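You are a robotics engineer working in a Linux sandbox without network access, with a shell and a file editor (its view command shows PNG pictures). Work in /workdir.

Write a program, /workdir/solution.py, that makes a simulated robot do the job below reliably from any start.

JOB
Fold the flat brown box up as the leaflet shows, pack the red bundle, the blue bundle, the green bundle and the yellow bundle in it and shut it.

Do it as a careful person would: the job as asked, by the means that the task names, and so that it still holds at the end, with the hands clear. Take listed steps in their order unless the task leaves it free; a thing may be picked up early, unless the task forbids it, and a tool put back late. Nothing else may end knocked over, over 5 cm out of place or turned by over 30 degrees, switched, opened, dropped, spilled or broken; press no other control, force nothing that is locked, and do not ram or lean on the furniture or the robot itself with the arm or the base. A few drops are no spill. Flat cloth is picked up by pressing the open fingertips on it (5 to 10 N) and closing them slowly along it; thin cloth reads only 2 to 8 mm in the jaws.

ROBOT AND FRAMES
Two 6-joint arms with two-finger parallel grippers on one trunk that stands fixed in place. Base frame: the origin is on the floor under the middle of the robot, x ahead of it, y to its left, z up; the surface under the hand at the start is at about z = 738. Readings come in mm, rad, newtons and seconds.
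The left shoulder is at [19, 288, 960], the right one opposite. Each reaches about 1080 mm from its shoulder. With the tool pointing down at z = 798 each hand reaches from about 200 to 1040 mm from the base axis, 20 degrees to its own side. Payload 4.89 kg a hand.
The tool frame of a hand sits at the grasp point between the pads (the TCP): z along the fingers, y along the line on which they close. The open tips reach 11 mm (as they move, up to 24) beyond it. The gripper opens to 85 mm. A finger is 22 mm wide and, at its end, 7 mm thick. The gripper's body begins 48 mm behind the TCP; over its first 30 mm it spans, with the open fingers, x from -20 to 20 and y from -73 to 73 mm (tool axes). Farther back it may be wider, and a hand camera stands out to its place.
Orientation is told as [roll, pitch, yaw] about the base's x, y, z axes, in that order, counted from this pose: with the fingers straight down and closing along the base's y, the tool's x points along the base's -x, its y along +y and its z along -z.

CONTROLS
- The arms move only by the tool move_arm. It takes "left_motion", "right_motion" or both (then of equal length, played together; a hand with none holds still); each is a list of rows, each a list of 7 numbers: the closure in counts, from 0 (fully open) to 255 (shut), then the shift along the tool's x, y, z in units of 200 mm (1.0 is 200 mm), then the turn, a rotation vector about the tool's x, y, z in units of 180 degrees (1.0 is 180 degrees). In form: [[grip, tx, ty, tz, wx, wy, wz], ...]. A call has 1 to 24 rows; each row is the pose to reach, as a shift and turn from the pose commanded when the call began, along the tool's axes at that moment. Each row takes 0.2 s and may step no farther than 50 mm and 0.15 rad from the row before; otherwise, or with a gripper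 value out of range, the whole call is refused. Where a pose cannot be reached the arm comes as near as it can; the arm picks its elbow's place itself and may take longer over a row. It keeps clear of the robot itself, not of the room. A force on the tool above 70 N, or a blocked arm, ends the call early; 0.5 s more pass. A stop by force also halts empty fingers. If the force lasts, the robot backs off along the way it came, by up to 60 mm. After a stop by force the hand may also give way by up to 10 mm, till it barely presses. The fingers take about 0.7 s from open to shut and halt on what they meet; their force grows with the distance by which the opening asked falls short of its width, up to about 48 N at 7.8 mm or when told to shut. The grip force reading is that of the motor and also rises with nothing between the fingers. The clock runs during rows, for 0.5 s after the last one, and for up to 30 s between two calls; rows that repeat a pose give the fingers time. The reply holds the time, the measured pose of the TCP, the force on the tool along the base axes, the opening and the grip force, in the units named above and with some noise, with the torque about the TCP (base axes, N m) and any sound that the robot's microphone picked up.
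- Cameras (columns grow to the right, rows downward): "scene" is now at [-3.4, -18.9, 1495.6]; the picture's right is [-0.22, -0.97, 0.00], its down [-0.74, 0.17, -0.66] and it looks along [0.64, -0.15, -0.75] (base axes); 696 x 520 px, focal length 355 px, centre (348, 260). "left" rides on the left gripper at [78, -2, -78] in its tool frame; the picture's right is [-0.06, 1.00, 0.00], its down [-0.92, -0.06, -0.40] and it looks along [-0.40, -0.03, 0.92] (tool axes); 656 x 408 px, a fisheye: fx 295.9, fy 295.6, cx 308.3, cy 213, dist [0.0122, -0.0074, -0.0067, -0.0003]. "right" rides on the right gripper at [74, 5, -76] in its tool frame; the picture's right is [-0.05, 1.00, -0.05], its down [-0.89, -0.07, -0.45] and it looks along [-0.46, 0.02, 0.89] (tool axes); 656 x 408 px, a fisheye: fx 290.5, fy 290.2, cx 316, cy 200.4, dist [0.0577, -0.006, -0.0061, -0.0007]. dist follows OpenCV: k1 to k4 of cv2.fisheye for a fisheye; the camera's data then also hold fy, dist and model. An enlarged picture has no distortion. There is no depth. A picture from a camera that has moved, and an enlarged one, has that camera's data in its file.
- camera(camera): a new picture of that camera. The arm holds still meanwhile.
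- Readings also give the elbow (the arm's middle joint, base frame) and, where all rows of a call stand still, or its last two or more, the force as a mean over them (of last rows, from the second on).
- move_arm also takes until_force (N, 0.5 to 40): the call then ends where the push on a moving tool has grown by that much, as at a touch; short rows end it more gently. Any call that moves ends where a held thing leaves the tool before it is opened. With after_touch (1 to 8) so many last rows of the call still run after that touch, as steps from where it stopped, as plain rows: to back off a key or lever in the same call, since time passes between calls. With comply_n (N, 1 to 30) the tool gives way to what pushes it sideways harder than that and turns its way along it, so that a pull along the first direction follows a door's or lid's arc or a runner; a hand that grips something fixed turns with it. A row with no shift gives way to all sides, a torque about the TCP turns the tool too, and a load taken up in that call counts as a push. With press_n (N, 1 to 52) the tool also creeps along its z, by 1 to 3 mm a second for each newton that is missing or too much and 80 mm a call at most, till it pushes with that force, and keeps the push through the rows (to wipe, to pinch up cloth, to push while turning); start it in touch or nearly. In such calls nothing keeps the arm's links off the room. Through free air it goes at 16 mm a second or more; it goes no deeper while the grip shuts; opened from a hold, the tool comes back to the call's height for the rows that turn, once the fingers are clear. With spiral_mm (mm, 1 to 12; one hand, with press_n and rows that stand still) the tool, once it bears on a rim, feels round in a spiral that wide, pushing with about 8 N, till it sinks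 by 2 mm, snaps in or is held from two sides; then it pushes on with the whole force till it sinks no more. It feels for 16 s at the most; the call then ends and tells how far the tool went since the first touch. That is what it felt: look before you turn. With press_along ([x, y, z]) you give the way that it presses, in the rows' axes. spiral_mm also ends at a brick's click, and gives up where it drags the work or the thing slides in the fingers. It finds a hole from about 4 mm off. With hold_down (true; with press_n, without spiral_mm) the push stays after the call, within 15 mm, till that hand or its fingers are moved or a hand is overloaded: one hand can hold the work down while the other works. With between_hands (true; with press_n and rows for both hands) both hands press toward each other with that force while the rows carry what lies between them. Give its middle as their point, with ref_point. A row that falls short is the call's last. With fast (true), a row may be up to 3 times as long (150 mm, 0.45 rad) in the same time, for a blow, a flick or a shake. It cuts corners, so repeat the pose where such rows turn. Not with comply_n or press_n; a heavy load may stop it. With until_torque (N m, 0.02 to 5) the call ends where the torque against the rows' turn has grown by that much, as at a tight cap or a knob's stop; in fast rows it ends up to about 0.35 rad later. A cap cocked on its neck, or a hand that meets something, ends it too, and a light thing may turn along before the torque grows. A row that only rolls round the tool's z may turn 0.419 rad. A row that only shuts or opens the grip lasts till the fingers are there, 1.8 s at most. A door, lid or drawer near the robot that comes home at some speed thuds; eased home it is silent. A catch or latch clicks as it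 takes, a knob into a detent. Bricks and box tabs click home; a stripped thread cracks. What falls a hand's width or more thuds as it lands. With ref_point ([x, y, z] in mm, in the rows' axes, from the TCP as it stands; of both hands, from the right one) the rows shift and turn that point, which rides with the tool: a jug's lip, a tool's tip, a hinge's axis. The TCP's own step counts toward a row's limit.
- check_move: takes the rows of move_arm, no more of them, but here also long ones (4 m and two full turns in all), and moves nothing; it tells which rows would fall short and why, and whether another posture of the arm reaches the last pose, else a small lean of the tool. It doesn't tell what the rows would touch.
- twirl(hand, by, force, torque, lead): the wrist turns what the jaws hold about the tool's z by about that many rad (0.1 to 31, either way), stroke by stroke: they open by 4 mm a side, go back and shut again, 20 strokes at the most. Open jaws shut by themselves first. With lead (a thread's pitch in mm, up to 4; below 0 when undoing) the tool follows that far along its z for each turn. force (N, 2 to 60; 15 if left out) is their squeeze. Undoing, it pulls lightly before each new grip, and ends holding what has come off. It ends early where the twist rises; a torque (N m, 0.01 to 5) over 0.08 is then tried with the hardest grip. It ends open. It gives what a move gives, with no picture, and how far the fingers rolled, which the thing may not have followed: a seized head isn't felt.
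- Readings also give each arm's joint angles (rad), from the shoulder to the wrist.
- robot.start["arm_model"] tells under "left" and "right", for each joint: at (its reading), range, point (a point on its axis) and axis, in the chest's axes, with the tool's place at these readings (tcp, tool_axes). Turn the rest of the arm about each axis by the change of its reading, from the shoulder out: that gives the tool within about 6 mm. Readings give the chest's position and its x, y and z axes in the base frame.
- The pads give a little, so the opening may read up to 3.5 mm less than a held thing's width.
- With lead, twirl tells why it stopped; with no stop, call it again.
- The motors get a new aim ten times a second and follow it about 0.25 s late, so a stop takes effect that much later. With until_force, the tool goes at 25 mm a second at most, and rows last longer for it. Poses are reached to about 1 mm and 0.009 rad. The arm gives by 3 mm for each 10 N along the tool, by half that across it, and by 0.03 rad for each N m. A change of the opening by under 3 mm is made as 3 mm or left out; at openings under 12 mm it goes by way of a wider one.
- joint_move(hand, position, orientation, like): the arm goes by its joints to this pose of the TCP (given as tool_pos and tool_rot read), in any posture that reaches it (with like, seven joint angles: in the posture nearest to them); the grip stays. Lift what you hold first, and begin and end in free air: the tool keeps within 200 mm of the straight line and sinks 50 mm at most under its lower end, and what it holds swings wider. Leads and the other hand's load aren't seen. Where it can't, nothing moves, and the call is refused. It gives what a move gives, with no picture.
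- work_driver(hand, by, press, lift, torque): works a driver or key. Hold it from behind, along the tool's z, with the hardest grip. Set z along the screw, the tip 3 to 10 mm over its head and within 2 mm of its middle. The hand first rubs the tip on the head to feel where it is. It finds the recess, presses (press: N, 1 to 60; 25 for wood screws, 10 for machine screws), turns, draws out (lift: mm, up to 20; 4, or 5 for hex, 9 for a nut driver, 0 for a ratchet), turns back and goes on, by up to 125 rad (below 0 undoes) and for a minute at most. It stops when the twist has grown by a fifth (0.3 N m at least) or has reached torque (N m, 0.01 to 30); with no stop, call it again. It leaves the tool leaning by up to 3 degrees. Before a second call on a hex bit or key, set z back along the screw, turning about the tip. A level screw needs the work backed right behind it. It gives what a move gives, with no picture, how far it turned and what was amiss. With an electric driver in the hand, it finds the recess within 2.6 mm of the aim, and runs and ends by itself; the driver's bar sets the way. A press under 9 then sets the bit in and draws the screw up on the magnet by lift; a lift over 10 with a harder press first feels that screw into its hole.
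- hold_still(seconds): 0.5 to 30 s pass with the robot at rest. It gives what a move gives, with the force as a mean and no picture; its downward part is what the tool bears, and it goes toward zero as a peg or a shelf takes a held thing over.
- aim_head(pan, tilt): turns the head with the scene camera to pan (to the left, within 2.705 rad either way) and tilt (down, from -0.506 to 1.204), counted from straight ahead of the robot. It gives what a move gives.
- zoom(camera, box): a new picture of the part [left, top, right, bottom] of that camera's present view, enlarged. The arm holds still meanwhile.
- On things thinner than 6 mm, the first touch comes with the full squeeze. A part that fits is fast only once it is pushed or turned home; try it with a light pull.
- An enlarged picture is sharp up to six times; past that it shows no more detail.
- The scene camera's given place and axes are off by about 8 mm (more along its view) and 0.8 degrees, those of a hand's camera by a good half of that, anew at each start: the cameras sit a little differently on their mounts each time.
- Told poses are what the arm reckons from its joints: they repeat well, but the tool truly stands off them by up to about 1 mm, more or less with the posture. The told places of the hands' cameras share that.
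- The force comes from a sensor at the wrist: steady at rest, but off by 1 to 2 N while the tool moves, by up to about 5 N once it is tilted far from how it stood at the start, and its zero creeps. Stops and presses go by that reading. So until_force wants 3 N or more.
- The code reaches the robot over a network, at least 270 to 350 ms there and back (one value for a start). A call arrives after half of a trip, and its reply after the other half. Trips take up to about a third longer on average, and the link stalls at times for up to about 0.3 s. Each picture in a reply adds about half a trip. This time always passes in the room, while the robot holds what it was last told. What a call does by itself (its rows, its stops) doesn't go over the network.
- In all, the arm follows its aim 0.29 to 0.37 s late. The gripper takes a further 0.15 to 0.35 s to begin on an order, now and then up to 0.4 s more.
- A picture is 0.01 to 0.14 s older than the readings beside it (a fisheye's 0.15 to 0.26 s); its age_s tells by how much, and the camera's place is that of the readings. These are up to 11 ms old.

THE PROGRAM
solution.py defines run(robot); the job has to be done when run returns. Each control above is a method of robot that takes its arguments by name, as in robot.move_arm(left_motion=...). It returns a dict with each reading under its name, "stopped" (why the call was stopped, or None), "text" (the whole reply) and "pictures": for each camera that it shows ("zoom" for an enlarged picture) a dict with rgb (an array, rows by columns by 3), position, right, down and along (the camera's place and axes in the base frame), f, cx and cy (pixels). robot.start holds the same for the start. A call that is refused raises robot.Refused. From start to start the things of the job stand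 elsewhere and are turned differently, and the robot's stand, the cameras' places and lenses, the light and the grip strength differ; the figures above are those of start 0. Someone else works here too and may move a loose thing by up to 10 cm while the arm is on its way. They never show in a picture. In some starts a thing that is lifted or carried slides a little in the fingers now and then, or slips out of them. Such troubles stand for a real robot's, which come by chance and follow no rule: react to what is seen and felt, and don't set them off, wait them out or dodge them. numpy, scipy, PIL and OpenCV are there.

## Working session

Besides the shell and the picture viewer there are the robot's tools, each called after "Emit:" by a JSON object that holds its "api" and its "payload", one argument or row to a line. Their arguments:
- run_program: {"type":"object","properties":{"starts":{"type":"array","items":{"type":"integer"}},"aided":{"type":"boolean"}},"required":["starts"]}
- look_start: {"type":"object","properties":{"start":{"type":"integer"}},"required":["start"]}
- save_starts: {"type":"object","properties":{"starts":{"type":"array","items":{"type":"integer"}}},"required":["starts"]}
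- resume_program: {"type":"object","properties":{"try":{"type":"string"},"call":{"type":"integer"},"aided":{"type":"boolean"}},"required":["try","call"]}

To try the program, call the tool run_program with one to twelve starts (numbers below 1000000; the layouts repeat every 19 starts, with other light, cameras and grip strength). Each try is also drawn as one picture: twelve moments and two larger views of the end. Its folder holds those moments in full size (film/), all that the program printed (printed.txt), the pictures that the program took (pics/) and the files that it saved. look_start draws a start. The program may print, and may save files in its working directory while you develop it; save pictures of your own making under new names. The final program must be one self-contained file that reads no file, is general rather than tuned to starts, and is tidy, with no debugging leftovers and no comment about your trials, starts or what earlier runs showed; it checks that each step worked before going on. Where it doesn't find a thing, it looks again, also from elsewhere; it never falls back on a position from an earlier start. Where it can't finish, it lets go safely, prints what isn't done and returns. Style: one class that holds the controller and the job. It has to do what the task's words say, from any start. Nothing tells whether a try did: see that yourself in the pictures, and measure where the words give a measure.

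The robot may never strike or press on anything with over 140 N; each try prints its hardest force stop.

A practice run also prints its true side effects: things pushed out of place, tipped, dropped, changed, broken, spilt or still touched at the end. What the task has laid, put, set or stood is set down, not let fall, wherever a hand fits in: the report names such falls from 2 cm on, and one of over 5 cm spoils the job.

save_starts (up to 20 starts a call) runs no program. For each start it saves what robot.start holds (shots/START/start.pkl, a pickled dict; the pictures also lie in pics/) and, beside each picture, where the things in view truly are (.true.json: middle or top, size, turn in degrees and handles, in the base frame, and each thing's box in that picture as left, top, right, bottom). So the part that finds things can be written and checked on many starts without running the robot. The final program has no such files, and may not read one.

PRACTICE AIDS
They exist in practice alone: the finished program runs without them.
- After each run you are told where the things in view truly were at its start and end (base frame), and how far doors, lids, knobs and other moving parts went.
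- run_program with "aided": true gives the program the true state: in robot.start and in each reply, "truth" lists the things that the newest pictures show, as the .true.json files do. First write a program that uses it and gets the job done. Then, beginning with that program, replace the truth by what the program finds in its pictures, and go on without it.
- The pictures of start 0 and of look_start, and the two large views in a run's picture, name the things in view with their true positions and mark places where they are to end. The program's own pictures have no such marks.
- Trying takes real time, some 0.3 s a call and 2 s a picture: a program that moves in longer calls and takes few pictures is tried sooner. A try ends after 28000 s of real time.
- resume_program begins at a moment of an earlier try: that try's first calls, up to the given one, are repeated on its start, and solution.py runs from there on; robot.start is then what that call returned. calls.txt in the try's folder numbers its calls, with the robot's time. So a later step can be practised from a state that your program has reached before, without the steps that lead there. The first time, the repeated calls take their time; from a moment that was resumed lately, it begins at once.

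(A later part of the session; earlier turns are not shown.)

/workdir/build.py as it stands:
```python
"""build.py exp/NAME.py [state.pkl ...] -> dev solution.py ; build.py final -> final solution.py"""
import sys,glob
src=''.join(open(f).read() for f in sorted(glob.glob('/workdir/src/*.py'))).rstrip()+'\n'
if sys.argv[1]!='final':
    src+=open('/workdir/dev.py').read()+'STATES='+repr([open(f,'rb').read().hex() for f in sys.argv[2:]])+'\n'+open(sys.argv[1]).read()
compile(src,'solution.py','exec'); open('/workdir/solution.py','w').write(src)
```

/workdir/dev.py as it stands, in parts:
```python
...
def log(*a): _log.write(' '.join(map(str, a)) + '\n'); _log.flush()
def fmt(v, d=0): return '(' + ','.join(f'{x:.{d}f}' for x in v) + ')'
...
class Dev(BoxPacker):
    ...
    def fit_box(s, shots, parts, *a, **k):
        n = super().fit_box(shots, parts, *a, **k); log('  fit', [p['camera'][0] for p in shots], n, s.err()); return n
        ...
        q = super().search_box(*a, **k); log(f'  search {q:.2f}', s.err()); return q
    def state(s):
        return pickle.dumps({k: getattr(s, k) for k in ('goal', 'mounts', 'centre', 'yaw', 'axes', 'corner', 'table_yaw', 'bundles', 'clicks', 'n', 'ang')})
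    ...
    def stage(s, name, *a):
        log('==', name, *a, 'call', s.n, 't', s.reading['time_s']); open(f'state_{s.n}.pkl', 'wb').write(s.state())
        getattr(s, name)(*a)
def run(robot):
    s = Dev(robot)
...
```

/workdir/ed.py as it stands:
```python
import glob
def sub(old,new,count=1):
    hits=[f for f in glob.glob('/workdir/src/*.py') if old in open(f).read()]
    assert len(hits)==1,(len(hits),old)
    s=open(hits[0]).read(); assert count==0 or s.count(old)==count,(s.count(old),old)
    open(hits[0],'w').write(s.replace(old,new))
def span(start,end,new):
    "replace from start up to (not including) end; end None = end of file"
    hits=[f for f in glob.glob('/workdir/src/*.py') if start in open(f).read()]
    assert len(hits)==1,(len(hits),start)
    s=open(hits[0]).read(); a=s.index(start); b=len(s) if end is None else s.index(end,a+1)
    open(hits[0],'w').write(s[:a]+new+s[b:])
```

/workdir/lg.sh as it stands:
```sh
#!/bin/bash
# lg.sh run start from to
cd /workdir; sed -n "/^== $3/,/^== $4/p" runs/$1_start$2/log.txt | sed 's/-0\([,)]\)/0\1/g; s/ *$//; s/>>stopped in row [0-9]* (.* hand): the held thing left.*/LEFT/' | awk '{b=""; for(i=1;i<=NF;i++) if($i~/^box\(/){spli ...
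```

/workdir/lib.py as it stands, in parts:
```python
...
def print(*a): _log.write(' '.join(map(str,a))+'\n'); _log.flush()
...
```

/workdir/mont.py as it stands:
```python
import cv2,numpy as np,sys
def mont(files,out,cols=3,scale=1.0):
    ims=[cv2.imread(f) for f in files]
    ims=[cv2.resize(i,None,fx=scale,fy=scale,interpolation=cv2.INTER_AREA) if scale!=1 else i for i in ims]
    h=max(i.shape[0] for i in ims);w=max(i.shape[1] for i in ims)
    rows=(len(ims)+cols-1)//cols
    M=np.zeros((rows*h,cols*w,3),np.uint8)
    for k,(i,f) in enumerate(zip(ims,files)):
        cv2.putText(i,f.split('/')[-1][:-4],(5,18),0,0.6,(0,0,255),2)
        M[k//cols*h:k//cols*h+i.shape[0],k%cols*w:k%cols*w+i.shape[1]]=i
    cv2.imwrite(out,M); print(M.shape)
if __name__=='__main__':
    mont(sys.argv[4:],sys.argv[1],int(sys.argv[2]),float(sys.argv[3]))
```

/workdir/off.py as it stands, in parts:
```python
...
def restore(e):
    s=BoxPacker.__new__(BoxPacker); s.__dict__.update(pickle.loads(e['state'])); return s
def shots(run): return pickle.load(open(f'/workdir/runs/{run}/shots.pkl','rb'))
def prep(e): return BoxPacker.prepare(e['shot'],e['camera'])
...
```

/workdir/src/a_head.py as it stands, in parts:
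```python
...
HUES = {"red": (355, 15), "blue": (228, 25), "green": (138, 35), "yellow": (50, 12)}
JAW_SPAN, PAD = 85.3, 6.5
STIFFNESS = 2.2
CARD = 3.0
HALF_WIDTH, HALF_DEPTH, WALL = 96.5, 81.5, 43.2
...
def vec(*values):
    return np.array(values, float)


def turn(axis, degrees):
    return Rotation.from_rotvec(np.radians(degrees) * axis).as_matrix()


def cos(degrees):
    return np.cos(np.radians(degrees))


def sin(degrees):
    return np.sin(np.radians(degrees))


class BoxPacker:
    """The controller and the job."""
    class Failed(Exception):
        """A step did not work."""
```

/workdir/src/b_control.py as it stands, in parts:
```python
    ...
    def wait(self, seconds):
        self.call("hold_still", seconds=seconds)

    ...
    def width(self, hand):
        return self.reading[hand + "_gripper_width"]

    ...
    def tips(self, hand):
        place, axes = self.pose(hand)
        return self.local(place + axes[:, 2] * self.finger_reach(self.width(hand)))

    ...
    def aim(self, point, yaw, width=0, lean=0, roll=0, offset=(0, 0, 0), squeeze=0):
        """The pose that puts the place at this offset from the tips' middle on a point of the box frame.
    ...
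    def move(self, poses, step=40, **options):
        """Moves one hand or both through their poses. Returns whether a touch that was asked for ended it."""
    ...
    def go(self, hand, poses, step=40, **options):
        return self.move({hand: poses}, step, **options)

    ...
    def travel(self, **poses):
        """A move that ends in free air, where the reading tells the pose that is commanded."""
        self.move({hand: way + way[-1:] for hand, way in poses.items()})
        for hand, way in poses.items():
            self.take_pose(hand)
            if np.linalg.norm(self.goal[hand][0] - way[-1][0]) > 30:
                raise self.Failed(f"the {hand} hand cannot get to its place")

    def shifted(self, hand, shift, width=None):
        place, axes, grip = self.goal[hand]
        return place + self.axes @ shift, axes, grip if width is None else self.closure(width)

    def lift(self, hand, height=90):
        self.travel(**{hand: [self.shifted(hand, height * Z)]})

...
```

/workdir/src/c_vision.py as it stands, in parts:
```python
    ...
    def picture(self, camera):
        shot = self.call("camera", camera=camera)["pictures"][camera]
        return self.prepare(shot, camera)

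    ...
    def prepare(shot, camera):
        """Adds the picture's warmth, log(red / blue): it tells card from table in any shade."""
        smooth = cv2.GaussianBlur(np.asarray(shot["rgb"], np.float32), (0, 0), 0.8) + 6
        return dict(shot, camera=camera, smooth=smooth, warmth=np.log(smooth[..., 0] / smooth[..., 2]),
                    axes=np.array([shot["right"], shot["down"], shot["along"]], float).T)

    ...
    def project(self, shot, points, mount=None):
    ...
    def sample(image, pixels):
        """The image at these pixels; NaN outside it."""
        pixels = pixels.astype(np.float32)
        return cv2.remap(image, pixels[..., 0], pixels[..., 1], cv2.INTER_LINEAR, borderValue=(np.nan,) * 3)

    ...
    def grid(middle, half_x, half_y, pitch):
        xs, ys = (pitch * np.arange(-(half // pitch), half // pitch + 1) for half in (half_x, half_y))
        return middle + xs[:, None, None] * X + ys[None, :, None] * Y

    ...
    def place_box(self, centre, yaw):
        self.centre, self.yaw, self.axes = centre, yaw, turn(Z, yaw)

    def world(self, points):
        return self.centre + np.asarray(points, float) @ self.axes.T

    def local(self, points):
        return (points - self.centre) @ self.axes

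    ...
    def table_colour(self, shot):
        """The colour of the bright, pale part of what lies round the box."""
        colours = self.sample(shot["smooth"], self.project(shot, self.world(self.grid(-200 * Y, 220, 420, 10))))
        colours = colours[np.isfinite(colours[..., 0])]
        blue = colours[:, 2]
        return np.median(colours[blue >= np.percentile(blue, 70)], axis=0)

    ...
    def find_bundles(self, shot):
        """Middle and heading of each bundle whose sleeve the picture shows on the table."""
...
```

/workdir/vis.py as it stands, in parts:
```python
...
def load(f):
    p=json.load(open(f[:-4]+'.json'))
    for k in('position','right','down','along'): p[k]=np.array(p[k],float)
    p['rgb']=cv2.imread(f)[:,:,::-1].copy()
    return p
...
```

View /workdir/runs/002_start0/pics/004_zoom.png

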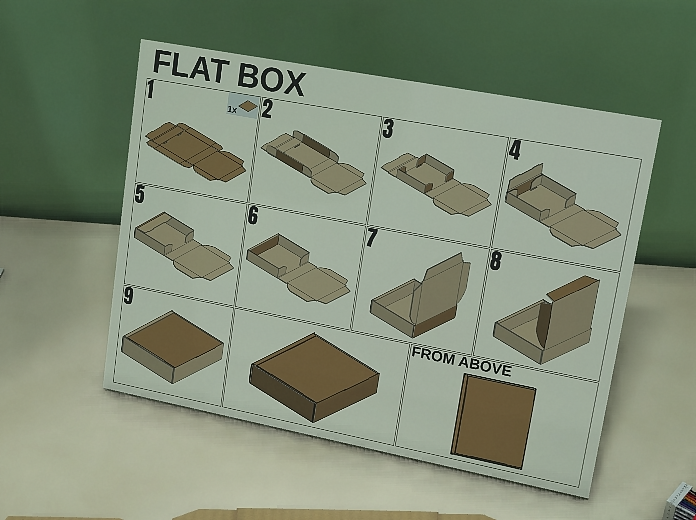

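```bash
cd /workdir; cut -c1-150 runs/045_start0/log.txt; ls runs/045_start0/*.png; python3 mont.py tmp/m.png 2 0.7 runs/045_start0/s_*.png
```

```text
[2] plant t=391.6 r [ -0.3 -75.4  48.7] F[-5.7 -0.7 16.3] w0.0 box[ 0.6 -0.3  2. ] 7.0 t0
CALLS 2
[4] 62 t=399.2 l [ 0.4 -8.8 97.3] F[-0.6  0.1  2.6] w40.0 bw=90.6 l=62.8 lf=58.4 box[ 0.6 -0.3  2. ] 7.0 t0
[4]    t=399.2 r [ -0.1 -75.4  48.8] F[-3.1  0.3 15.3] w0.0 box[ 0.6 -0.3  2. ] 7.0 t0
CALLS 6
[7] lean45 t=401.8 r [  0.  -75.1  48.1] F[-2.5 -0.4 15.3] w0.0 bw=90.6 l=62.7 lf=58.4 box[ 0.6 -0.3  2. ] 7.0 t0
[8] lean36 t=403.4 r [ -0.  -74.5  47.5] F[-2.8 -1.9 14.9] w0.0 bw=90.6 l=62.6 lf=66.1 box[ 0.6 -0.3  2. ] 7.0 t0
[9] lean28 t=404.9 r [ -0.  -74.2  47.1] F[-4.2 -3.5 14.8] w0.0 bw=90.5 l=62.7 lf=75.5 box[ 0.6 -0.3  2. ] 7.0 t0
[10] lean20 t=406.5 r [  0.  -73.5  46.5] F[-4.1 -3.6 15.9] w0.0 bw=85.4 l=68.5 lf=82.3 box[ 0.6 -0.3  2. ] 7.0 t0
[12] 66 t=408.5 l [  0.8 -10.   97. ] F[-2.5  8.9 18.8] w40.7 bw=87.4 l=66.7 lf=82.6 box[ 0.6 -0.3  2. ] 7.0 t0
[12]    t=408.5 r [  0.2 -74.4  46.2] F[-2.6 -5.9 14.7] w0.0 box[ 0.6 -0.3  2. ] 7.0 t0
[13] 70 t=409.9 l [  0.7 -15.1  87.5] F[-1.1  4.   9.6] w40.0 bw=90.6 l=69.4 lf=104.5 box[ 1.6 -0.4  2. ] 7.0 t0
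[13]    t=409.9 r [  0.2 -74.3  46.1] F[-3.8 -4.2 15.6] w0.0 box[ 1.6 -0.4  2. ] 7.0 t0
[14] 74 t=411.2 l [  0.7 -18.3  80. ] F[-0.   2.8  5.9] w40.0 bw=90.6 l=74.4 lf=105.9 box[ 1.6 -0.4  2. ] 7.0 t0
[14]    t=411.2 r [  0.1 -74.1  46.6] F[-4.2 -3.2 16.2] w0.0 box[ 1.6 -0.4  2. ] 7.0 t0
[15] 78 t=412.6 l [  0.3 -20.4  74.1] F[-0.7  5.3  9.2] w40.0 bw=90.6 l=78.0 lf=106.6 box[ 1.6 -0.4  2. ] 7.0 t0
[15]    t=412.6 r [  0.  -74.6  46.9] F[-3.9 -3.5 14. ] w0.0 box[ 1.6 -0.4  2. ] 7.0 t0
[16] 81 t=414.0 l [  0.6 -21.2  69.8] F[-1.1  6.  11.3] w40.3 bw=90.0 l=81.0 lf=103.5 box[ 1.6 -0.4  2. ] 7.0 t0
[16]    t=414.0 r [  0.1 -74.8  47.3] F[-1.9 -0.8 12.7] w0.0 box[ 1.6 -0.4  2. ] 7.0 t0
[18] off t=417.1 r [   0.7 -125.7   59.1] F[-0.3  0.4 -0.8] w0.0 bw=86.4 l=86.5 lf=89.9 box[ 1.4 -1.4  2. ] 8.0 t0
[19] lid t=418.9 l [  0.9 -26.1  55.1] F[-0.2 -0.5  2.9] w40.0 bw=87.1 l=92.8 lf=86.6 box[ 1.4 -1.4  2. ] 8.0 t0
[20] press t=421.6 l [  0.8 -26.8  50.2] F[-1.7 -0.5 16.9] w40.0 bw=88.1 l=94.4 lf=85.3 box[ 1.4 -1.4  2. ] 8.0 t0
[22] up t=432.0 l [  0.7 -26.5 158.2] F[ 0.2 -0.9  0.9] w40.0 bw=87.3 l=95.2 lf=84.4 box[ 1.4 -1.4  2. ] 8.0 t0
[23] up t=442.9 l [  0.7 -26.5 158.1] F[ 0.2 -0.9  1.1] w40.0 bw=87.3 l=95.2 lf=84.4 box[ 1.4 -1.4  2. ] 8.0 t0
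runs/045_start0/film.png
runs/045_start0/s_a.png
runs/045_start0/s_b.png
runs/045_start0/s_c.png
runs/045_start0/s_d.png
(728, 974, 3)
```

View /workdir/tmp/m.png

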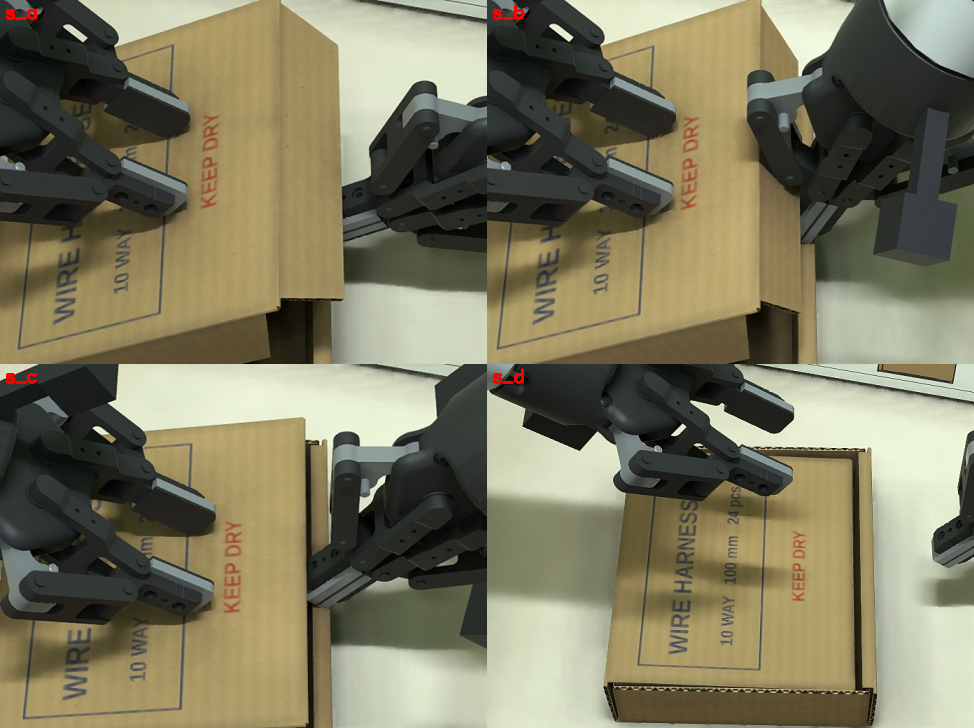

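```bash
cd /workdir && cat > src/f_pack.py <<'E'

    # ------------------------------------------------------------------ packing

    def over_bundle(self, colour, height, width=44):
        """The right hand's pose over a bundle. Near the table's end it leans, to keep the arm off the wall."""
        middle, heading = self.bundles[colour]
        yaw = (heading - self.yaw + 110) % 180 - 110
        lean = -np.clip((175 - (middle - self.corner) @ turn(Z, self.table_yaw)[:, 1]) / 5.5, 0, 24)
        height += max(0, abs(sin(lean)) * (27 * abs(cos(yaw)) + 11 * abs(sin(yaw))) - 4)
        return self.aim(self.local(middle) + height * Z, yaw, width, lean)

    def sight_bundle(self, colour):
        """Looks with the right hand. Returns how far the bundle lies from where it was thought to be."""
        found = self.find_bundles(self.picture("right"))
        if colour not in found:
            return None
        (old, old_heading), (new, new_heading) = self.bundles.get(colour, found[colour]), found[colour]
        self.bundles[colour] = found[colour]
        return np.linalg.norm(new - old) + 40 * abs(sin(new_heading - old_heading))

    def seek_bundle(self, colour):
        for x, y in ((60, -220), (30, -20), (170, -330), (0, -340), (150, -120)):
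            self.travel(right=[self.shifted("right", 60 * Z), self.aim((x, y, 230), 0, JAW_SPAN)])
            if self.sight_bundle(colour) is not None:
                return
        raise self.Failed(f"the {colour} bundle is not to be seen")

    def pick(self, colour):
        """Returns whether the bundle is in the hand."""
        if colour not in self.bundles:
            self.seek_bundle(colour)
        for height in (120, 60, 60, 60):
            self.travel(right=[self.over_bundle(colour, height)])
            miss = self.sight_bundle(colour)
            if miss is None:
                self.seek_bundle(colour)
                return False
            if height < 100 and miss < 6:
                break
        self.go("right", [self.over_bundle(colour, 50)])
        self.go("right", [self.over_bundle(colour, 6)] * 2, 10, until_force=6)
        self.go("right", [self.shifted("right", 2.5 * Z, 19)] * 4)
        self.lift("right", 36)
        if self.has_bundle():
            return True
        self.travel(right=[self.shifted("right", 80 * Z, 44)])
        return False

    def has_bundle(self):
        return self.width("right") > 21

    def put(self, x):
        """Carries the bundle low over the table, lifts it over the front wall and sets it down in the box."""
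        axes = self.axes.T @ self.goal["right"][1]
        lean = np.degrees(np.arcsin(axes[2, 0]))

        def at(*point):
            return self.aim(point, -90, 27, lean, squeeze=8)

        start = self.tips("right")
        edge = (x, -165) if start[1] < -165 else start[:2]
        self.travel(right=[at(*edge, start[2]), at(*edge, 75), at(x, 4, 75)])
        self.find_tray()
        if self.has_bundle():
            self.go("right", [at(x, 4, 70)])
            self.go("right", [at(x, 4, 5)] * 2, 10, until_force=7)
        self.go("right", [self.shifted("right", Z, self.width("right") + 8)] * 4)
        self.travel(right=[self.shifted("right", 60 * Z), self.aim((0, 0, 110), -90, JAW_SPAN)])

    def find_tray(self):
        shot = self.picture("right")
        self.fit_box([shot], ("tray",), (14, 7, 3))
        return shot

    def packed(self):
        """The colours that lie in their places in the box."""
        found = self.find_bundles(self.find_tray())
        return [colour for colour, (middle, heading) in found.items()
                if np.all(np.abs(self.local(middle)[:2] - (PLACES[colour], 4)) < (12, 16))
                and abs(cos(heading - self.yaw)) < 0.25]

    def pack(self):
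        self.travel(right=[self.aim((0, 0, 110), -90, JAW_SPAN)])
        self.find_tray()
        for colour, x in PLACES.items():
            for _ in range(6):
                if self.pick(colour):
                    self.put(x)
                    if colour in self.packed():
                        break
                    del self.bundles[colour]
            else:
                raise self.Failed(f"the {colour} bundle is not in the box")

    # ------------------------------------------------------------------ shutting

    def shut_lid(self):
        """The left hand swings the lid down while the right, planted on the front wall, shoehorns the flap in."""
        def on_lid(back, lid, radius=100, gap=13):
            hinge = vec(0, HALF_DEPTH, CARD / 2) + turn(X, back) @ (WALL * Y)
            return self.aim(hinge + turn(X, back + lid) @ vec(0, radius, -gap), 90, 40, -55, offset=11 * Z)

        def horn(lean, height=37, y=-79):
            return self.aim((0, y, height), 0, 0, lean, offset=-PAD * Y)

        self.travel(right=[self.aim((0, -80, 120), 0), horn(58, 90), horn(58, 54)], left=[on_lid(33, 0, 200)])
        self.go("right", [horn(58)] * 2, 3)
        self.travel(left=[on_lid(33, 0, 122)])
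        self.go("left", [on_lid(back, 0, 140 - back * 4 / 9) for back in range(40, 91, 10)]
                + [on_lid(90, lid) for lid in range(12, 63, 10)], 25)
        self.go("right", [horn(lean) for lean in range(52, 15, -4)])
        self.move({"left": [on_lid(90, lid) for lid in (64, 66, 68)], "right": [horn(16), horn(17), horn(19)]})
        self.move({"left": [on_lid(90, lid) for lid in (70, 72, 74)], "right": [horn(22), horn(25), horn(28)]})
        self.move({"left": [on_lid(90, lid) for lid in (76, 78, 80)], "right": [horn(31), horn(35), horn(40)]})
        self.go("right", [horn(58)])
        self.go("left", [on_lid(90, 88)] + [on_lid(90, 90, gap=8)] * 2, 4)
        self.wait(10)
        self.travel(right=[horn(58, 56), horn(50, 110, -130)], left=[on_lid(90, 90, gap=70)])

    def is_shut(self):
        """Looks along the lid from behind: nothing may stand up above the front wall."""
        self.travel(left=[self.aim((0, 130, 110), 90, JAW_SPAN, -60), self.aim((0, 130, 60), 90, JAW_SPAN, -62)],
                    right=[self.aim((0, -200, 200), 0)])
        self.wait(8)
        shot = self.picture("left")
        lid, above = (np.median(self.sample(shot["warmth"], self.project(shot, self.world(self.grid(spot, 60, 2, 2)))))
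                      for spot in (vec(0, -20, 46), vec(0, -71, 57)))
        return lid - above > 0.15
E
python3 - <<'E'
from ed import *
sub('''JAW_SPAN, PAD''','''PLACES = {"red": 63, "blue": 21, "green": -21, "yellow": -63}
JAW_SPAN, PAD''')
s=open('dev.py').read()
s=s.replace('''    def state(s):''','''    def find_bundles(s, shot):
        f = super().find_bundles(shot)
        log('  bundles', *[c[0] + (fmt((m - s.T[c + ' bundle']['centre'])[:2] @ turn(Z, h)[:2, :2]) + f'{(h - s.T[c + " bundle"]["yaw"] + 90) % 180 - 90:+.0f}' if c + ' bundle' in s.T else fmt(s.local(m)[:2])) for c, (m, h) in f.items()])
        return f
    def state(s):''')
s=s.replace("        getattr(s, name)(*a)\n","        r = getattr(s, name)(*a)\n        if r is not None: log('  ->', r)\n")
open('dev.py','w').write(s)
E
cat > exp/m5.py <<'E'
def main(s):
    for n in ('pack','shut_lid','is_shut'): s.stage(n)
E
python3 build.py exp/m5.py runs/051_start2/state_186.pkl
```

```text
(no output)
```

Emit:
{"api": "resume_program", "payload": {
  "try": "051_start2",
  "call": 186,
  "aided": true
}}

```text
start 2: the program ran to its end; ended at 699 s after 123 calls; force stops 0; side effects: none; picture: runs/052_start2/film.png
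truly, at the start (base frame, mm): flat brown box middle [549.0, -45.0, 732.0], turned -7.0 degrees; red bundle middle [520.0, -274.0, 744.0], turned -94.0 degrees; flat brown box inside top [549.0, -43.0, 733.0], turned -7.0 degrees; blue bundle middle [361.0, -310.0, 744.0], turned -75.0 degrees; green bundle middle [495.0, -478.0, 744.0], turned 2.0 degrees; yellow bundle middle [461.0, -381.0, 744.0], turned -100.0 degrees; flat brown box back wall middle [562.0, 57.0, 732.0], turned to -0.0 degrees (shut 90.0, open 0.0); flat brown box right side middle [666.0, -60.0, 732.0], turned to 0.0 degrees (shut 90.0, open 0.0); flat brown box front wall middle [536.0, -148.0, 732.0], turned to -0.0 degrees (shut 90.0, open 0.0); flat brown box left side middle [432.0, -30.0, 732.0], turned to 0.0 degrees (shut 90.0, open 0.0); flat brown box right back ear middle [679.0, 41.0, 732.0], turned to 0.0 degrees (shut 90.0, open 0.0); flat brown box wall top middle [533.0, -172.0, 732.0], turned to -0.0 degrees (shut 90.0, open 0.0); flat brown box left back ear middle [445.0, 72.0, 732.0], turned to 0.0 degrees (shut 90.0, open 0.0); flat brown box right front ear middle [653.0, -165.0, 732.0], turned to -0.0 degrees (shut 90.0, open 0.0); flat brown box inner wall middle [530.0, -196.0, 732.0], turned to 0.0 degrees (shut 90.0, open 0.0); flat brown box left front ear middle [419.0, -135.0, 732.0], turned to -0.0 degrees (shut 90.0, open 0.0)
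truly, at the end (base frame, mm): flat brown box middle [406.0, -26.0, 732.0], turned -12.0 degrees; red bundle middle [475.0, -31.0, 747.0], turned 168.0 degrees; flat brown box inside top [406.0, -24.0, 733.0], turned -12.0 degrees; blue bundle middle [433.0, -12.0, 747.0], turned 168.0 degrees; green bundle middle [391.0, -12.0, 747.0], turned -12.0 degrees; yellow bundle middle [453.0, -384.0, 744.0], turned -100.0 degrees; flat brown box lid flap middle [453.0, 194.0, 883.0], turned to 45.0 degrees (shut 90.0, open 0.0); flat brown box wall top middle [389.0, -103.0, 775.0], turned to 90.0 degrees (shut 90.0, open 0.0); flat brown box left front ear middle [321.0, -88.0, 754.0], turned to 89.5 degrees (shut 90.0, open 0.0); flat brown box inner wall middle [390.0, -99.0, 754.0], turned to 89.1 degrees (shut 90.0, open 0.0); flat brown box left side middle [311.0, -6.0, 753.0], turned to 89.1 degrees (shut 90.0, open 0.0); flat brown box front wall middle [389.0, -106.0, 753.0], turned to 89.3 degrees (shut 90.0, open 0.0); flat brown box right front ear middle [458.0, -117.0, 754.0], turned to 89.5 degrees (shut 90.0, open 0.0); flat brown box left back ear middle [352.0, 68.0, 754.0], turned to 84.4 degrees (shut 90.0, open 0.0); flat brown box lid middle [441.0, 140.0, 812.0], turned to 6.0 degrees (shut 90.0, open 0.0); flat brown box right side middle [500.0, -46.0, 753.0], turned to 89.2 degrees (shut 90.0, open 0.0)
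truly, parts that move: flat brown box back wall turns from 90 (shut) to 0 (open) degrees: -0 at the start, -0 to 86.7 on the way, 38.4 at the end; flat brown box right side turns from 90 (shut) to 0 (open) degrees: 0 at the start, 0 to 90.7 on the way, 89.2 at the end; flat brown box front wall turns from 90 (shut) to 0 (open) degrees: -0 at the start, -0 to 90.8 on the way, 89.3 at the end; flat brown box left side turns from 90 (shut) to 0 (open) degrees: 0 at the start, 0 to 91 on the way, 89.1 at the end; flat brown box right back ear turns from 90 (shut) to 0 (open) degrees: 0 at the start, 0 to 89.3 on the way, 84.5 at the end; flat brown box wall top turns from 90 (shut) to 0 (open) degrees: -0 at the start, -0 to 98.8 on the way, 90 at the end; flat brown box left back ear turns from 90 (shut) to 0 (open) degrees: 0 at the start, 0 to 84.5 on the way, 84.4 at the end; flat brown box right front ear turns from 90 (shut) to 0 (open) degrees: -0 at the start, -0 to 94.1 on the way, 89.5 at the end
```

```bash
cd /workdir && ./lg.sh 052 2 pack END; tail -2 runs/051_start2/calls.txt
```

```text
== pack call 186 t 482.0
187 r(0,0,110)F(0,0,0)w85 box(-5.2,-4.0,-0.2)-2.3
fit ['r'] [75] box(-2.0,0.5,-0.2)-0.1
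189 r(151,-227,119)F(0,0,1)w44 
bundles r(-2,0)+89 g(-10,-3)-90 y(88,-263)+89
191 r(153,-217,60)F(0,0,0)w44 
bundles r(-4,1)+86 g(-13,-3)-89 y(65,-268)+89
193 r(154,-218,50)F(1,-1,0)w44 
194 r(154,-218,6)F(0,0,1)w44 
195 r(155,-218,7)F(1,-1,0)w29 red(150,-219,14) 
196 r(154,-218,43)F(0,0,0)w29 red(149,-219,50) 
197 r(63,4,75)F(0,-2,0)w29 red(64,9,81) 
fit ['r'] [59] box(-1.2,1.4,-0.2)-1.1
199 r(63,4,70)F(0,0,0)w29 red(63,9,77) 
200 r(64,4,10)F(0,0,1)w29 red(64,9,17)  touch
201 r(64,5,12)F(1,0,0)w38 box(2.1,1.0,-0.2)-0.7
202 r(0,0,110)F(1,-1,0)w85 
fit ['r'] [79] box(-0.5,0.5,-0.2)+0.2
bundles r(-5,-3)-89 b(2,6)-16 y(117,-246)+89
204 r(-3,-293,120)F(1,0,-1)w44 
bundles r(17,-8)-89 b(7,1)-90 g(-5,-5)-90 y(115,-270)+89
206 r(5,-280,60)F(0,0,0)w44 
bundles r(33,-2)+80 b(6,1)-88 g(-8,-5)+82 y(128,-280)+90
208 r(5,-280,50)F(0,-1,1)w44 
209 r(5,-279,6)F(1,0,0)w44 
210 r(5,-280,6)F(0,-1,0)w29 
211 r(5,-279,43)F(1,0,-1)w29 blue(-1,-282,51) 
212 r(21,4,76)F(0,0,0)w29 blue(21,11,84) 
fit ['r'] [45] box(-0.3,-8.3,-0.2)-0.1
214 r(21,3,70)F(0,-1,-1)w29 blue(21,10,78) 
215 r(21,4,9)F(0,1,1)w29 blue(21,10,17)  touch
216 r(21,4,11)F(0,0,0)w38 red(68,1,17) 
217 r(0,0,110)F(1,0,0)w85 
fit ['r'] [77] box(-0.6,0.2,-0.2)+0.2
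bundles r(-5,-4)-88 b(-2,-2)+90 y(114,-246)+89
219 r(160,-439,120)F(1,0,-1)w44 
bundles g(-4,-1)-89 y(2,0)-88
221 r(166,-426,60)F(0,-1,0)w44 
bundles g(-7,-1)-89 y(-47,201)+2
223 r(166,-428,49)F(0,-1,0)w44 
224 r(166,-428,6)F(0,-1,1)w44 
225 r(166,-428,6)F(1,0,1)w29 
226 r(166,-428,43)F(1,0,-1)w29 green(163,-421,50) 
227 r(-21,3,75)F(1,0,-1)w29 green(-21,10,83) 
fit ['r'] [44] box(-2.3,0.4,-0.2)-0.1
229 r(-20,4,70)F(0,0,1)w29 green(-20,11,78) 
230 r(-20,4,24)F(0,0,1)w29 green(-20,11,32)  touch
231 r(-20,4,26)F(0,0,0)w37 green(-20,11,17) 
232 r(0,0,109)F(0,-1,-1)w85 
fit ['r'] [77] box(-0.7,0.0,-0.2)+0.2
bundles r(-4,-3)-88 b(-5,-1)-87 g(-7,1)-89 y(333,213)-1
234 r(110,-346,122)F(0,0,0)w44 
bundles r(6,-2)+89 y(72,-271)+89
236 r(37,-65,58)F(1,-1,0)w44 
bundles r(8,2)+74 b(10,-5)-89 g(10,-2)-89 y(-1,-7)+15
238 r(118,-332,61)F(0,0,0)w44 
bundles y(-1,3)-88
240 r(112,-337,60)F(0,0,0)w44 
bundles y(173,206)-44
242 r(76,-67,49)F(0,-1,0)w44 
243 r(76,-68,45)F(0,0,2)w44  touch
244 r(77,-68,46)F(1,-1,3)w19 red(60,16,17) blue(14,25,17) green(-26,17,17) box(-8.2,6.3,-0.2)+0.4
245 r(76,-68,81)F(0,0,0)w19 
246 r(77,-68,163)F(1,-1,-1)w44 lid=6 
247 r(77,-68,120)F(0,-1,1)w44 
bundles r(11,-2)+90 b(11,1)-90 g(12,3)+90 y(392,198)+2
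249 r(-109,47,60)F(0,-1,0)w44 
bundles r(-9,-13)-90 b(-10,-8)-87 g(-9,-5)+90 y(245,183)-2
251 r(-70,-88,60)F(1,0,0)w44 
bundles r(3,-7)-89 b(-10,10)-50 g(-8,-3)+90 y(285,184)+2
253 r(-89,-60,60)F(0,-1,0)w44 
bundles r(0,-10)+90 b(-1,-8)-90 g(-1,-4)-89 y(111,-256)+89
255 r(0,-77,50)F(-1,0,0)w44 
256 r(0,-77,6)F(0,-1,1)w44 
257 r(0,-77,7)F(0,0,-1)w19 green(-27,15,17) box(-8.4,4.2,-0.2)+0.4
258 r(0,-77,43)F(1,-1,0)w19 
259 r(0,-77,125)F(0,-1,0)w44 
260 r(0,-77,120)F(0,0,0)w44 
bundles r(7,-5)-89 b(7,-4)+90 g(8,-3)+90 y(-6,3)-88
262 r(118,-338,62)F(0,0,0)w44 
bundles y(167,212)-45
264 r(74,-66,60)F(1,-1,1)w44 
bundles r(11,3)+82 b(11,1)-90 g(17,3)-89 y(383,198)+2
266 r(-107,37,60)F(1,-1,1)w44 
bundles r(-10,-13)+90 b(-9,-8)-87 g(-8,-6)+89 y(257,168)+2
268 r(-72,-87,49)F(0,0,0)w44 
269 r(-72,-87,46)F(0,0,2)w44  touch
270 r(-72,-87,46)F(0,-1,0)w19 red(58,12,17) blue(13,23,17) box(-10.4,3.8,-0.2)-0.1
271 r(-72,-87,82)F(0,0,-1)w19 
272 r(-72,-87,164)F(1,0,-1)w44 
273 r(-72,-87,120)F(1,-1,1)w44 
bundles r(2,-5)+90 b(4,-3)-89 g(2,-2)-89 y(285,200)-2
275 r(-88,-49,60)F(0,0,0)w44 
bundles r(6,-9)+90 b(-1,-7)-89 g(-2,-4)-90 y(263,204)-2
277 r(-88,-67,60)F(0,1,0)w44 
bundles r(1,-8)+90 b(-2,-5)+88 g(1,-3)+90 y(170,-276)-88
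279 r(-74,-67,60)F(0,-1,0)w44 
bundles r(-19,19)+7 b(21,-1)+88 g(10,5)+69 y(3,-10)+28
281 r(119,-327,49)F(0,0,0)w44 box(-10.2,3.8,-0.2)-0.8
282 r(119,-327,27)F(0,0,2)w44  touch
283 r(119,-327,27)F(0,0,-1)w19 yellow(104,-339,14) 
284 r(118,-327,63)F(0,-1,-1)w19 
285 r(118,-327,146)F(0,-1,-1)w44 
286 r(118,-327,120)F(0,0,1)w44 
bundles y(-2,1)-90
288 r(107,-339,60)F(0,-1,0)w44 
bundles y(164,215)-47
290 r(71,-70,61)F(0,-1,0)w44 box(-10.4,3.8,-0.2)-0.1
bundles r(12,1)+82 b(15,0)-90 g(18,4)+89 y(391,191)+2
292 r(-109,41,60)F(1,0,-1)w44 
bundles r(-8,-13)+89 b(-5,-9)-86 g(-9,-5)-90 y(255,162)+2
294 r(-74,-93,49)F(1,0,0)w44 
295 r(-73,-93,5)F(1,0,0)w44 
296 r(-73,-93,6)F(1,-1,0)w19 
297 r(-74,-94,42)F(0,1,0)w19 
298 r(-73,-93,124)F(1,1,-1)w44 
299 r(-72,-93,120)F(0,0,0)w44 
bundles r(3,-5)+90 b(-1,-3)-89 g(2,-2)-89 y(291,192)-1
301 r(-88,-48,60)F(1,0,0)w44 
bundles r(6,-9)+90 b(-1,-7)-89 g(-2,-4)-86 y(267,196)-2
303 r(-87,-67,60)F(0,0,0)w44 
bundles r(8,-8)+90 b(-3,-5)+88 g(1,-3)-90 y(270,194)-2
305 r(-87,-66,50)F(0,-1,0)w44 
306 r(-88,-65,46)F(1,-1,1)w44  touch
307 r(-88,-66,46)F(1,0,0)w19 box(-12.4,3.4,-0.2)-0.7
308 r(-88,-66,83)F(0,0,0)w19 
309 r(-87,-66,165)F(1,0,0)w44 
EXC Traceback (most recent call last):
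File "solution.py", line 846, in run
main(s)
~~~~^^^
File "solution.py", line 852, in main
for n in ('pack','shut_lid','is_shut'): s.stage(n)
~~~~~~~^^^
File "solution.py", line 838, in stage
r = getattr(s, name)(*a)
File "solution.py", line 743, in pack
raise self.Failed(f"the {colour} bundle is not in the box")
<run_path>.BoxPacker.Failed: the yellow bundle is not in the box

END call 309 t 699.1 {'fs': 90, 'fbe': 85, 'ffe': 90, 'ns': 90, 'nbe': 84, 'nfe': 90, 'iw': 89, 'top': 90, 'fw': 91, 'flap': 45, 'lid': 6, 'bw': 40, 'nwing': 93, 'fwing': 97}
185 480.0 s move_arm
186 482.0 s move_arm
```

```bash
cd /workdir && cat off.py; python3 - <<'E'
import pickle,cv2,numpy as np
S=pickle.load(open('runs/052_start2/shots.pkl','rb'))
print([s['n'] for s in S])
ims=[s['shot']['rgb'] for s in S if s['n'] in (190,207,213,233,235,241)]
cv2.imwrite('tmp/m.png',np.vstack([np.hstack(ims[i:i+2]) for i in (0,2,4)])[:,:,::-1])
print(S[1]['T']['red bundle'])
E
```

```text
import sys,glob,pickle,time
exec(''.join(open(f).read() for f in sorted(glob.glob('/workdir/src/*.py'))))
np.set_printoptions(precision=1,suppress=True,linewidth=200)
def restore(e):
    s=BoxPacker.__new__(BoxPacker); s.__dict__.update(pickle.loads(e['state'])); return s
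def shots(run): return pickle.load(open(f'/workdir/runs/{run}/shots.pkl','rb'))
def prep(e): return BoxPacker.prepare(e['shot'],e['camera'])
def draw(s,sh,parts,k=0.7,tag=''):
    im=cv2.resize(np.asarray(sh['rgb'])[:,:,::-1],None,fx=k,fy=k,interpolation=cv2.INTER_AREA)
    if parts:
        P,px,ac=s.find_edges(sh,parts,7); e=s.project(sh,s.world(P)); r=np.sum((px-e)*ac,1)
        for a,b in zip(px,r): cv2.circle(im,tuple(((a+.5)*k).astype(int)),1,(0,0,255) if abs(b)>3 else (255,0,0),-1)
    cv2.putText(im,str(tag),(5,18),0,.6,(0,0,255),2)
    return im
def sheet(I,cols=4,out='/workdir/tmp/m.png'):
    h=max(i.shape[0] for i in I);w=max(i.shape[1] for i in I)
    I=[cv2.copyMakeBorder(i,0,h-i.shape[0],0,w-i.shape[1],0) for i in I]; I+=[I[0]*0]*(-len(I)%cols)
    cv2.imwrite(out,np.vstack([np.hstack(I[k:k+cols]) for k in range(0,len(I),cols)]))
[188, 190, 192, 198, 203, 205, 207, 213, 218, 220, 222, 228, 233, 235, 237, 239, 241, 248, 250, 252, 254, 261, 263, 265, 267, 274, 276, 278, 280, 287, 289, 291, 293, 300, 302, 304]
{'name': 'red bundle', 'centre': [520.0, -274.0, 744.0], 'size': [29.0, 108.0, 27.0], 'yaw': -94.0, 'tilt': 0, 'foot_top_z': [730.0, 758.0]}
```

View /workdir/tmp/m.png

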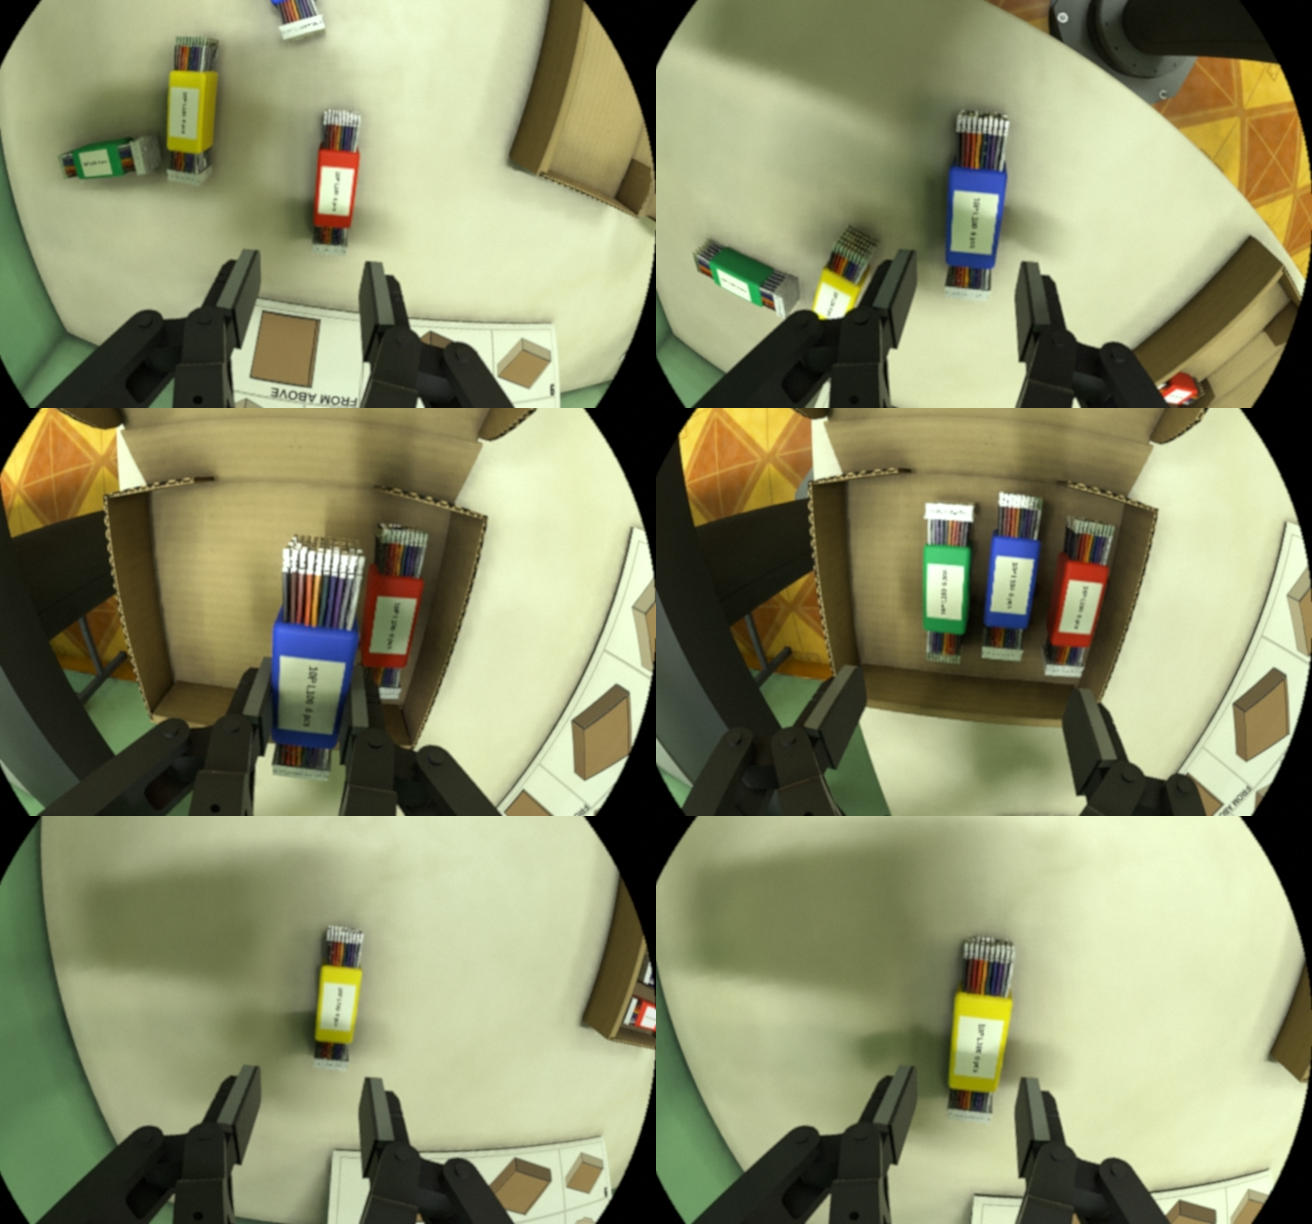

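```bash
cd /workdir && cat > tmp/c1.py <<'E'
from off import *
import json
def hsv(c): return cv2.cvtColor(np.float32(c).reshape(-1,1,3),cv2.COLOR_RGB2HSV).reshape(-1,3)
R={}
for st in range(38):
    d=pickle.load(open(f'shots/{st}/start.pkl','rb'))
    s=BoxPacker.__new__(BoxPacker); s.mounts={c:np.zeros(6) for c in ('left','right','scene')}
    T={}
    for f in glob.glob(f'shots/{st}/pics/*.true.json'):
        j=json.load(open(f)); j=j if isinstance(j,list) else j.get('things',j)
        for t in j: T[t['name']]=t
    if 'flat brown box' not in T: continue
    b=T['flat brown box']; s.place_box(vec(*b['centre'])-2*Z,b['yaw'])
    for cam in ('right','left'):
        sh=s.prepare(d['pictures'][cam],cam)
        try: tc=s.table_colour(sh)
        except Exception: continue
        for col,(m,sp) in HUES.items():
            t=T.get(col+' bundle')
            if not t: continue
            c=s.sample(sh['smooth'],s.project(sh,s.grid(vec(*t['centre'])+10*Z,35,35,1)))/tc
            c=c[np.isfinite(c[...,0])]
            if len(c)<4000: continue
            h=hsv(c); dh=(h[:,0]-m+180)%360-180; k=(abs(dh)<35)&(h[:,1]>.35)&(h[:,2]>.15)
            if k.sum()>500:
                ch=(h[:,1]*h[:,2])*k; k=np.argsort(-ch)[:450]
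                R.setdefault(col,[]).append([np.median(dh[k])+m,100*np.median(h[k,1]),100*np.median(h[k,2])])
        c=s.sample(sh['smooth'],s.project(sh,s.world(s.grid(0*Z,70,60,4))))/tc; c=c[np.isfinite(c[...,0])]
        if len(c)>1000:
            h=hsv(c); h=h[h[:,2]>.3]
            if len(h)>300: R.setdefault('card',[]).append(np.median(h,0)*(1,100,100))
for k,v in R.items(): print(k,len(v),*np.percentile(v,(0,10,50,90,100),axis=0).T)
e=[e for e in shots('052_start2') if e['n']==233][0]; s=restore(e); sh=prep(e); tc=s.table_colour(sh)
for p in ((300,285),(185,200),(230,180),(330,40)): print(hsv(sh['smooth'][p[1],p[0]]/tc)*(1,100,100))
e=[e for e in shots('052_start2') if e['n']==207][0]; s=restore(e); sh=prep(e); tc=s.table_colour(sh)
for p in ((570,290),(190,285)): print(hsv(sh['smooth'][p[1],p[0]]/tc)*(1,100,100))
E
PYTHONPATH=. python3 tmp/c1.py 2>&1 | tail -20
```

```text
Traceback (most recent call last):
  File "/workdir/tmp/c1.py", line 1, in <module>
    from off import *
  File "/workdir/off.py", line 2, in <module>
    exec(''.join(open(f).read() for f in sorted(glob.glob('/workdir/src/*.py'))))
    ~~~~^^^^^^^^^^^^^^^^^^^^^^^^^^^^^^^^^^^^^^^^^^^^^^^^^^^^^^^^^^^^^^^^^^^^^^^^^
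  File "<string>", line 9, in <module>
ModuleNotFoundError: No module named 'cv2'
```

```bash
cd /workdir && printf '#!/bin/bash\ncd /workdir; PYTHONPATH=.:$PYTHONPATH python3 -W ignore "$@"\n' > py && chmod +x py && ./py tmp/c1.py 2>&1 | tail -20
```

```text
red 71 [348.1 351.9 356.5 363.2 367.7] [55.3 58.7 66.1 73.  78.7] [ 63.6  74.8  91.  100.2 111.3]
blue 69 [220.2 225.3 228.1 230.5 231.5] [49.2 53.  65.4 70.2 74.7] [ 52.9  89.3 101.4 116.7 135. ]
green 61 [127.5 134.9 140.5 147.2 148.9] [47.1 49.9 55.6 62.5 65.4] [47.  62.5 74.4 85.7 94.5]
yellow 71 [43.7 46.4 51.5 56.4 66.6] [44.5 55.3 66.6 78.6 86.4] [ 67.1  79.3  92.8 107.2 124.4]
card 75 [20.4 26.3 33.5 45.4 63.3] [13.3 18.8 25.  30.6 39.8] [ 61.7  83.9  97.1 106.6 115.2]
[[42.6 51.2 29.8]]
[[40.8 50.8 32.1]]
[[38.4 28.3 71.6]]
[[37.8 27.6 77.8]]
[[41.1 45.7 37.4]]
[[56.8 89.6 90.6]]
```

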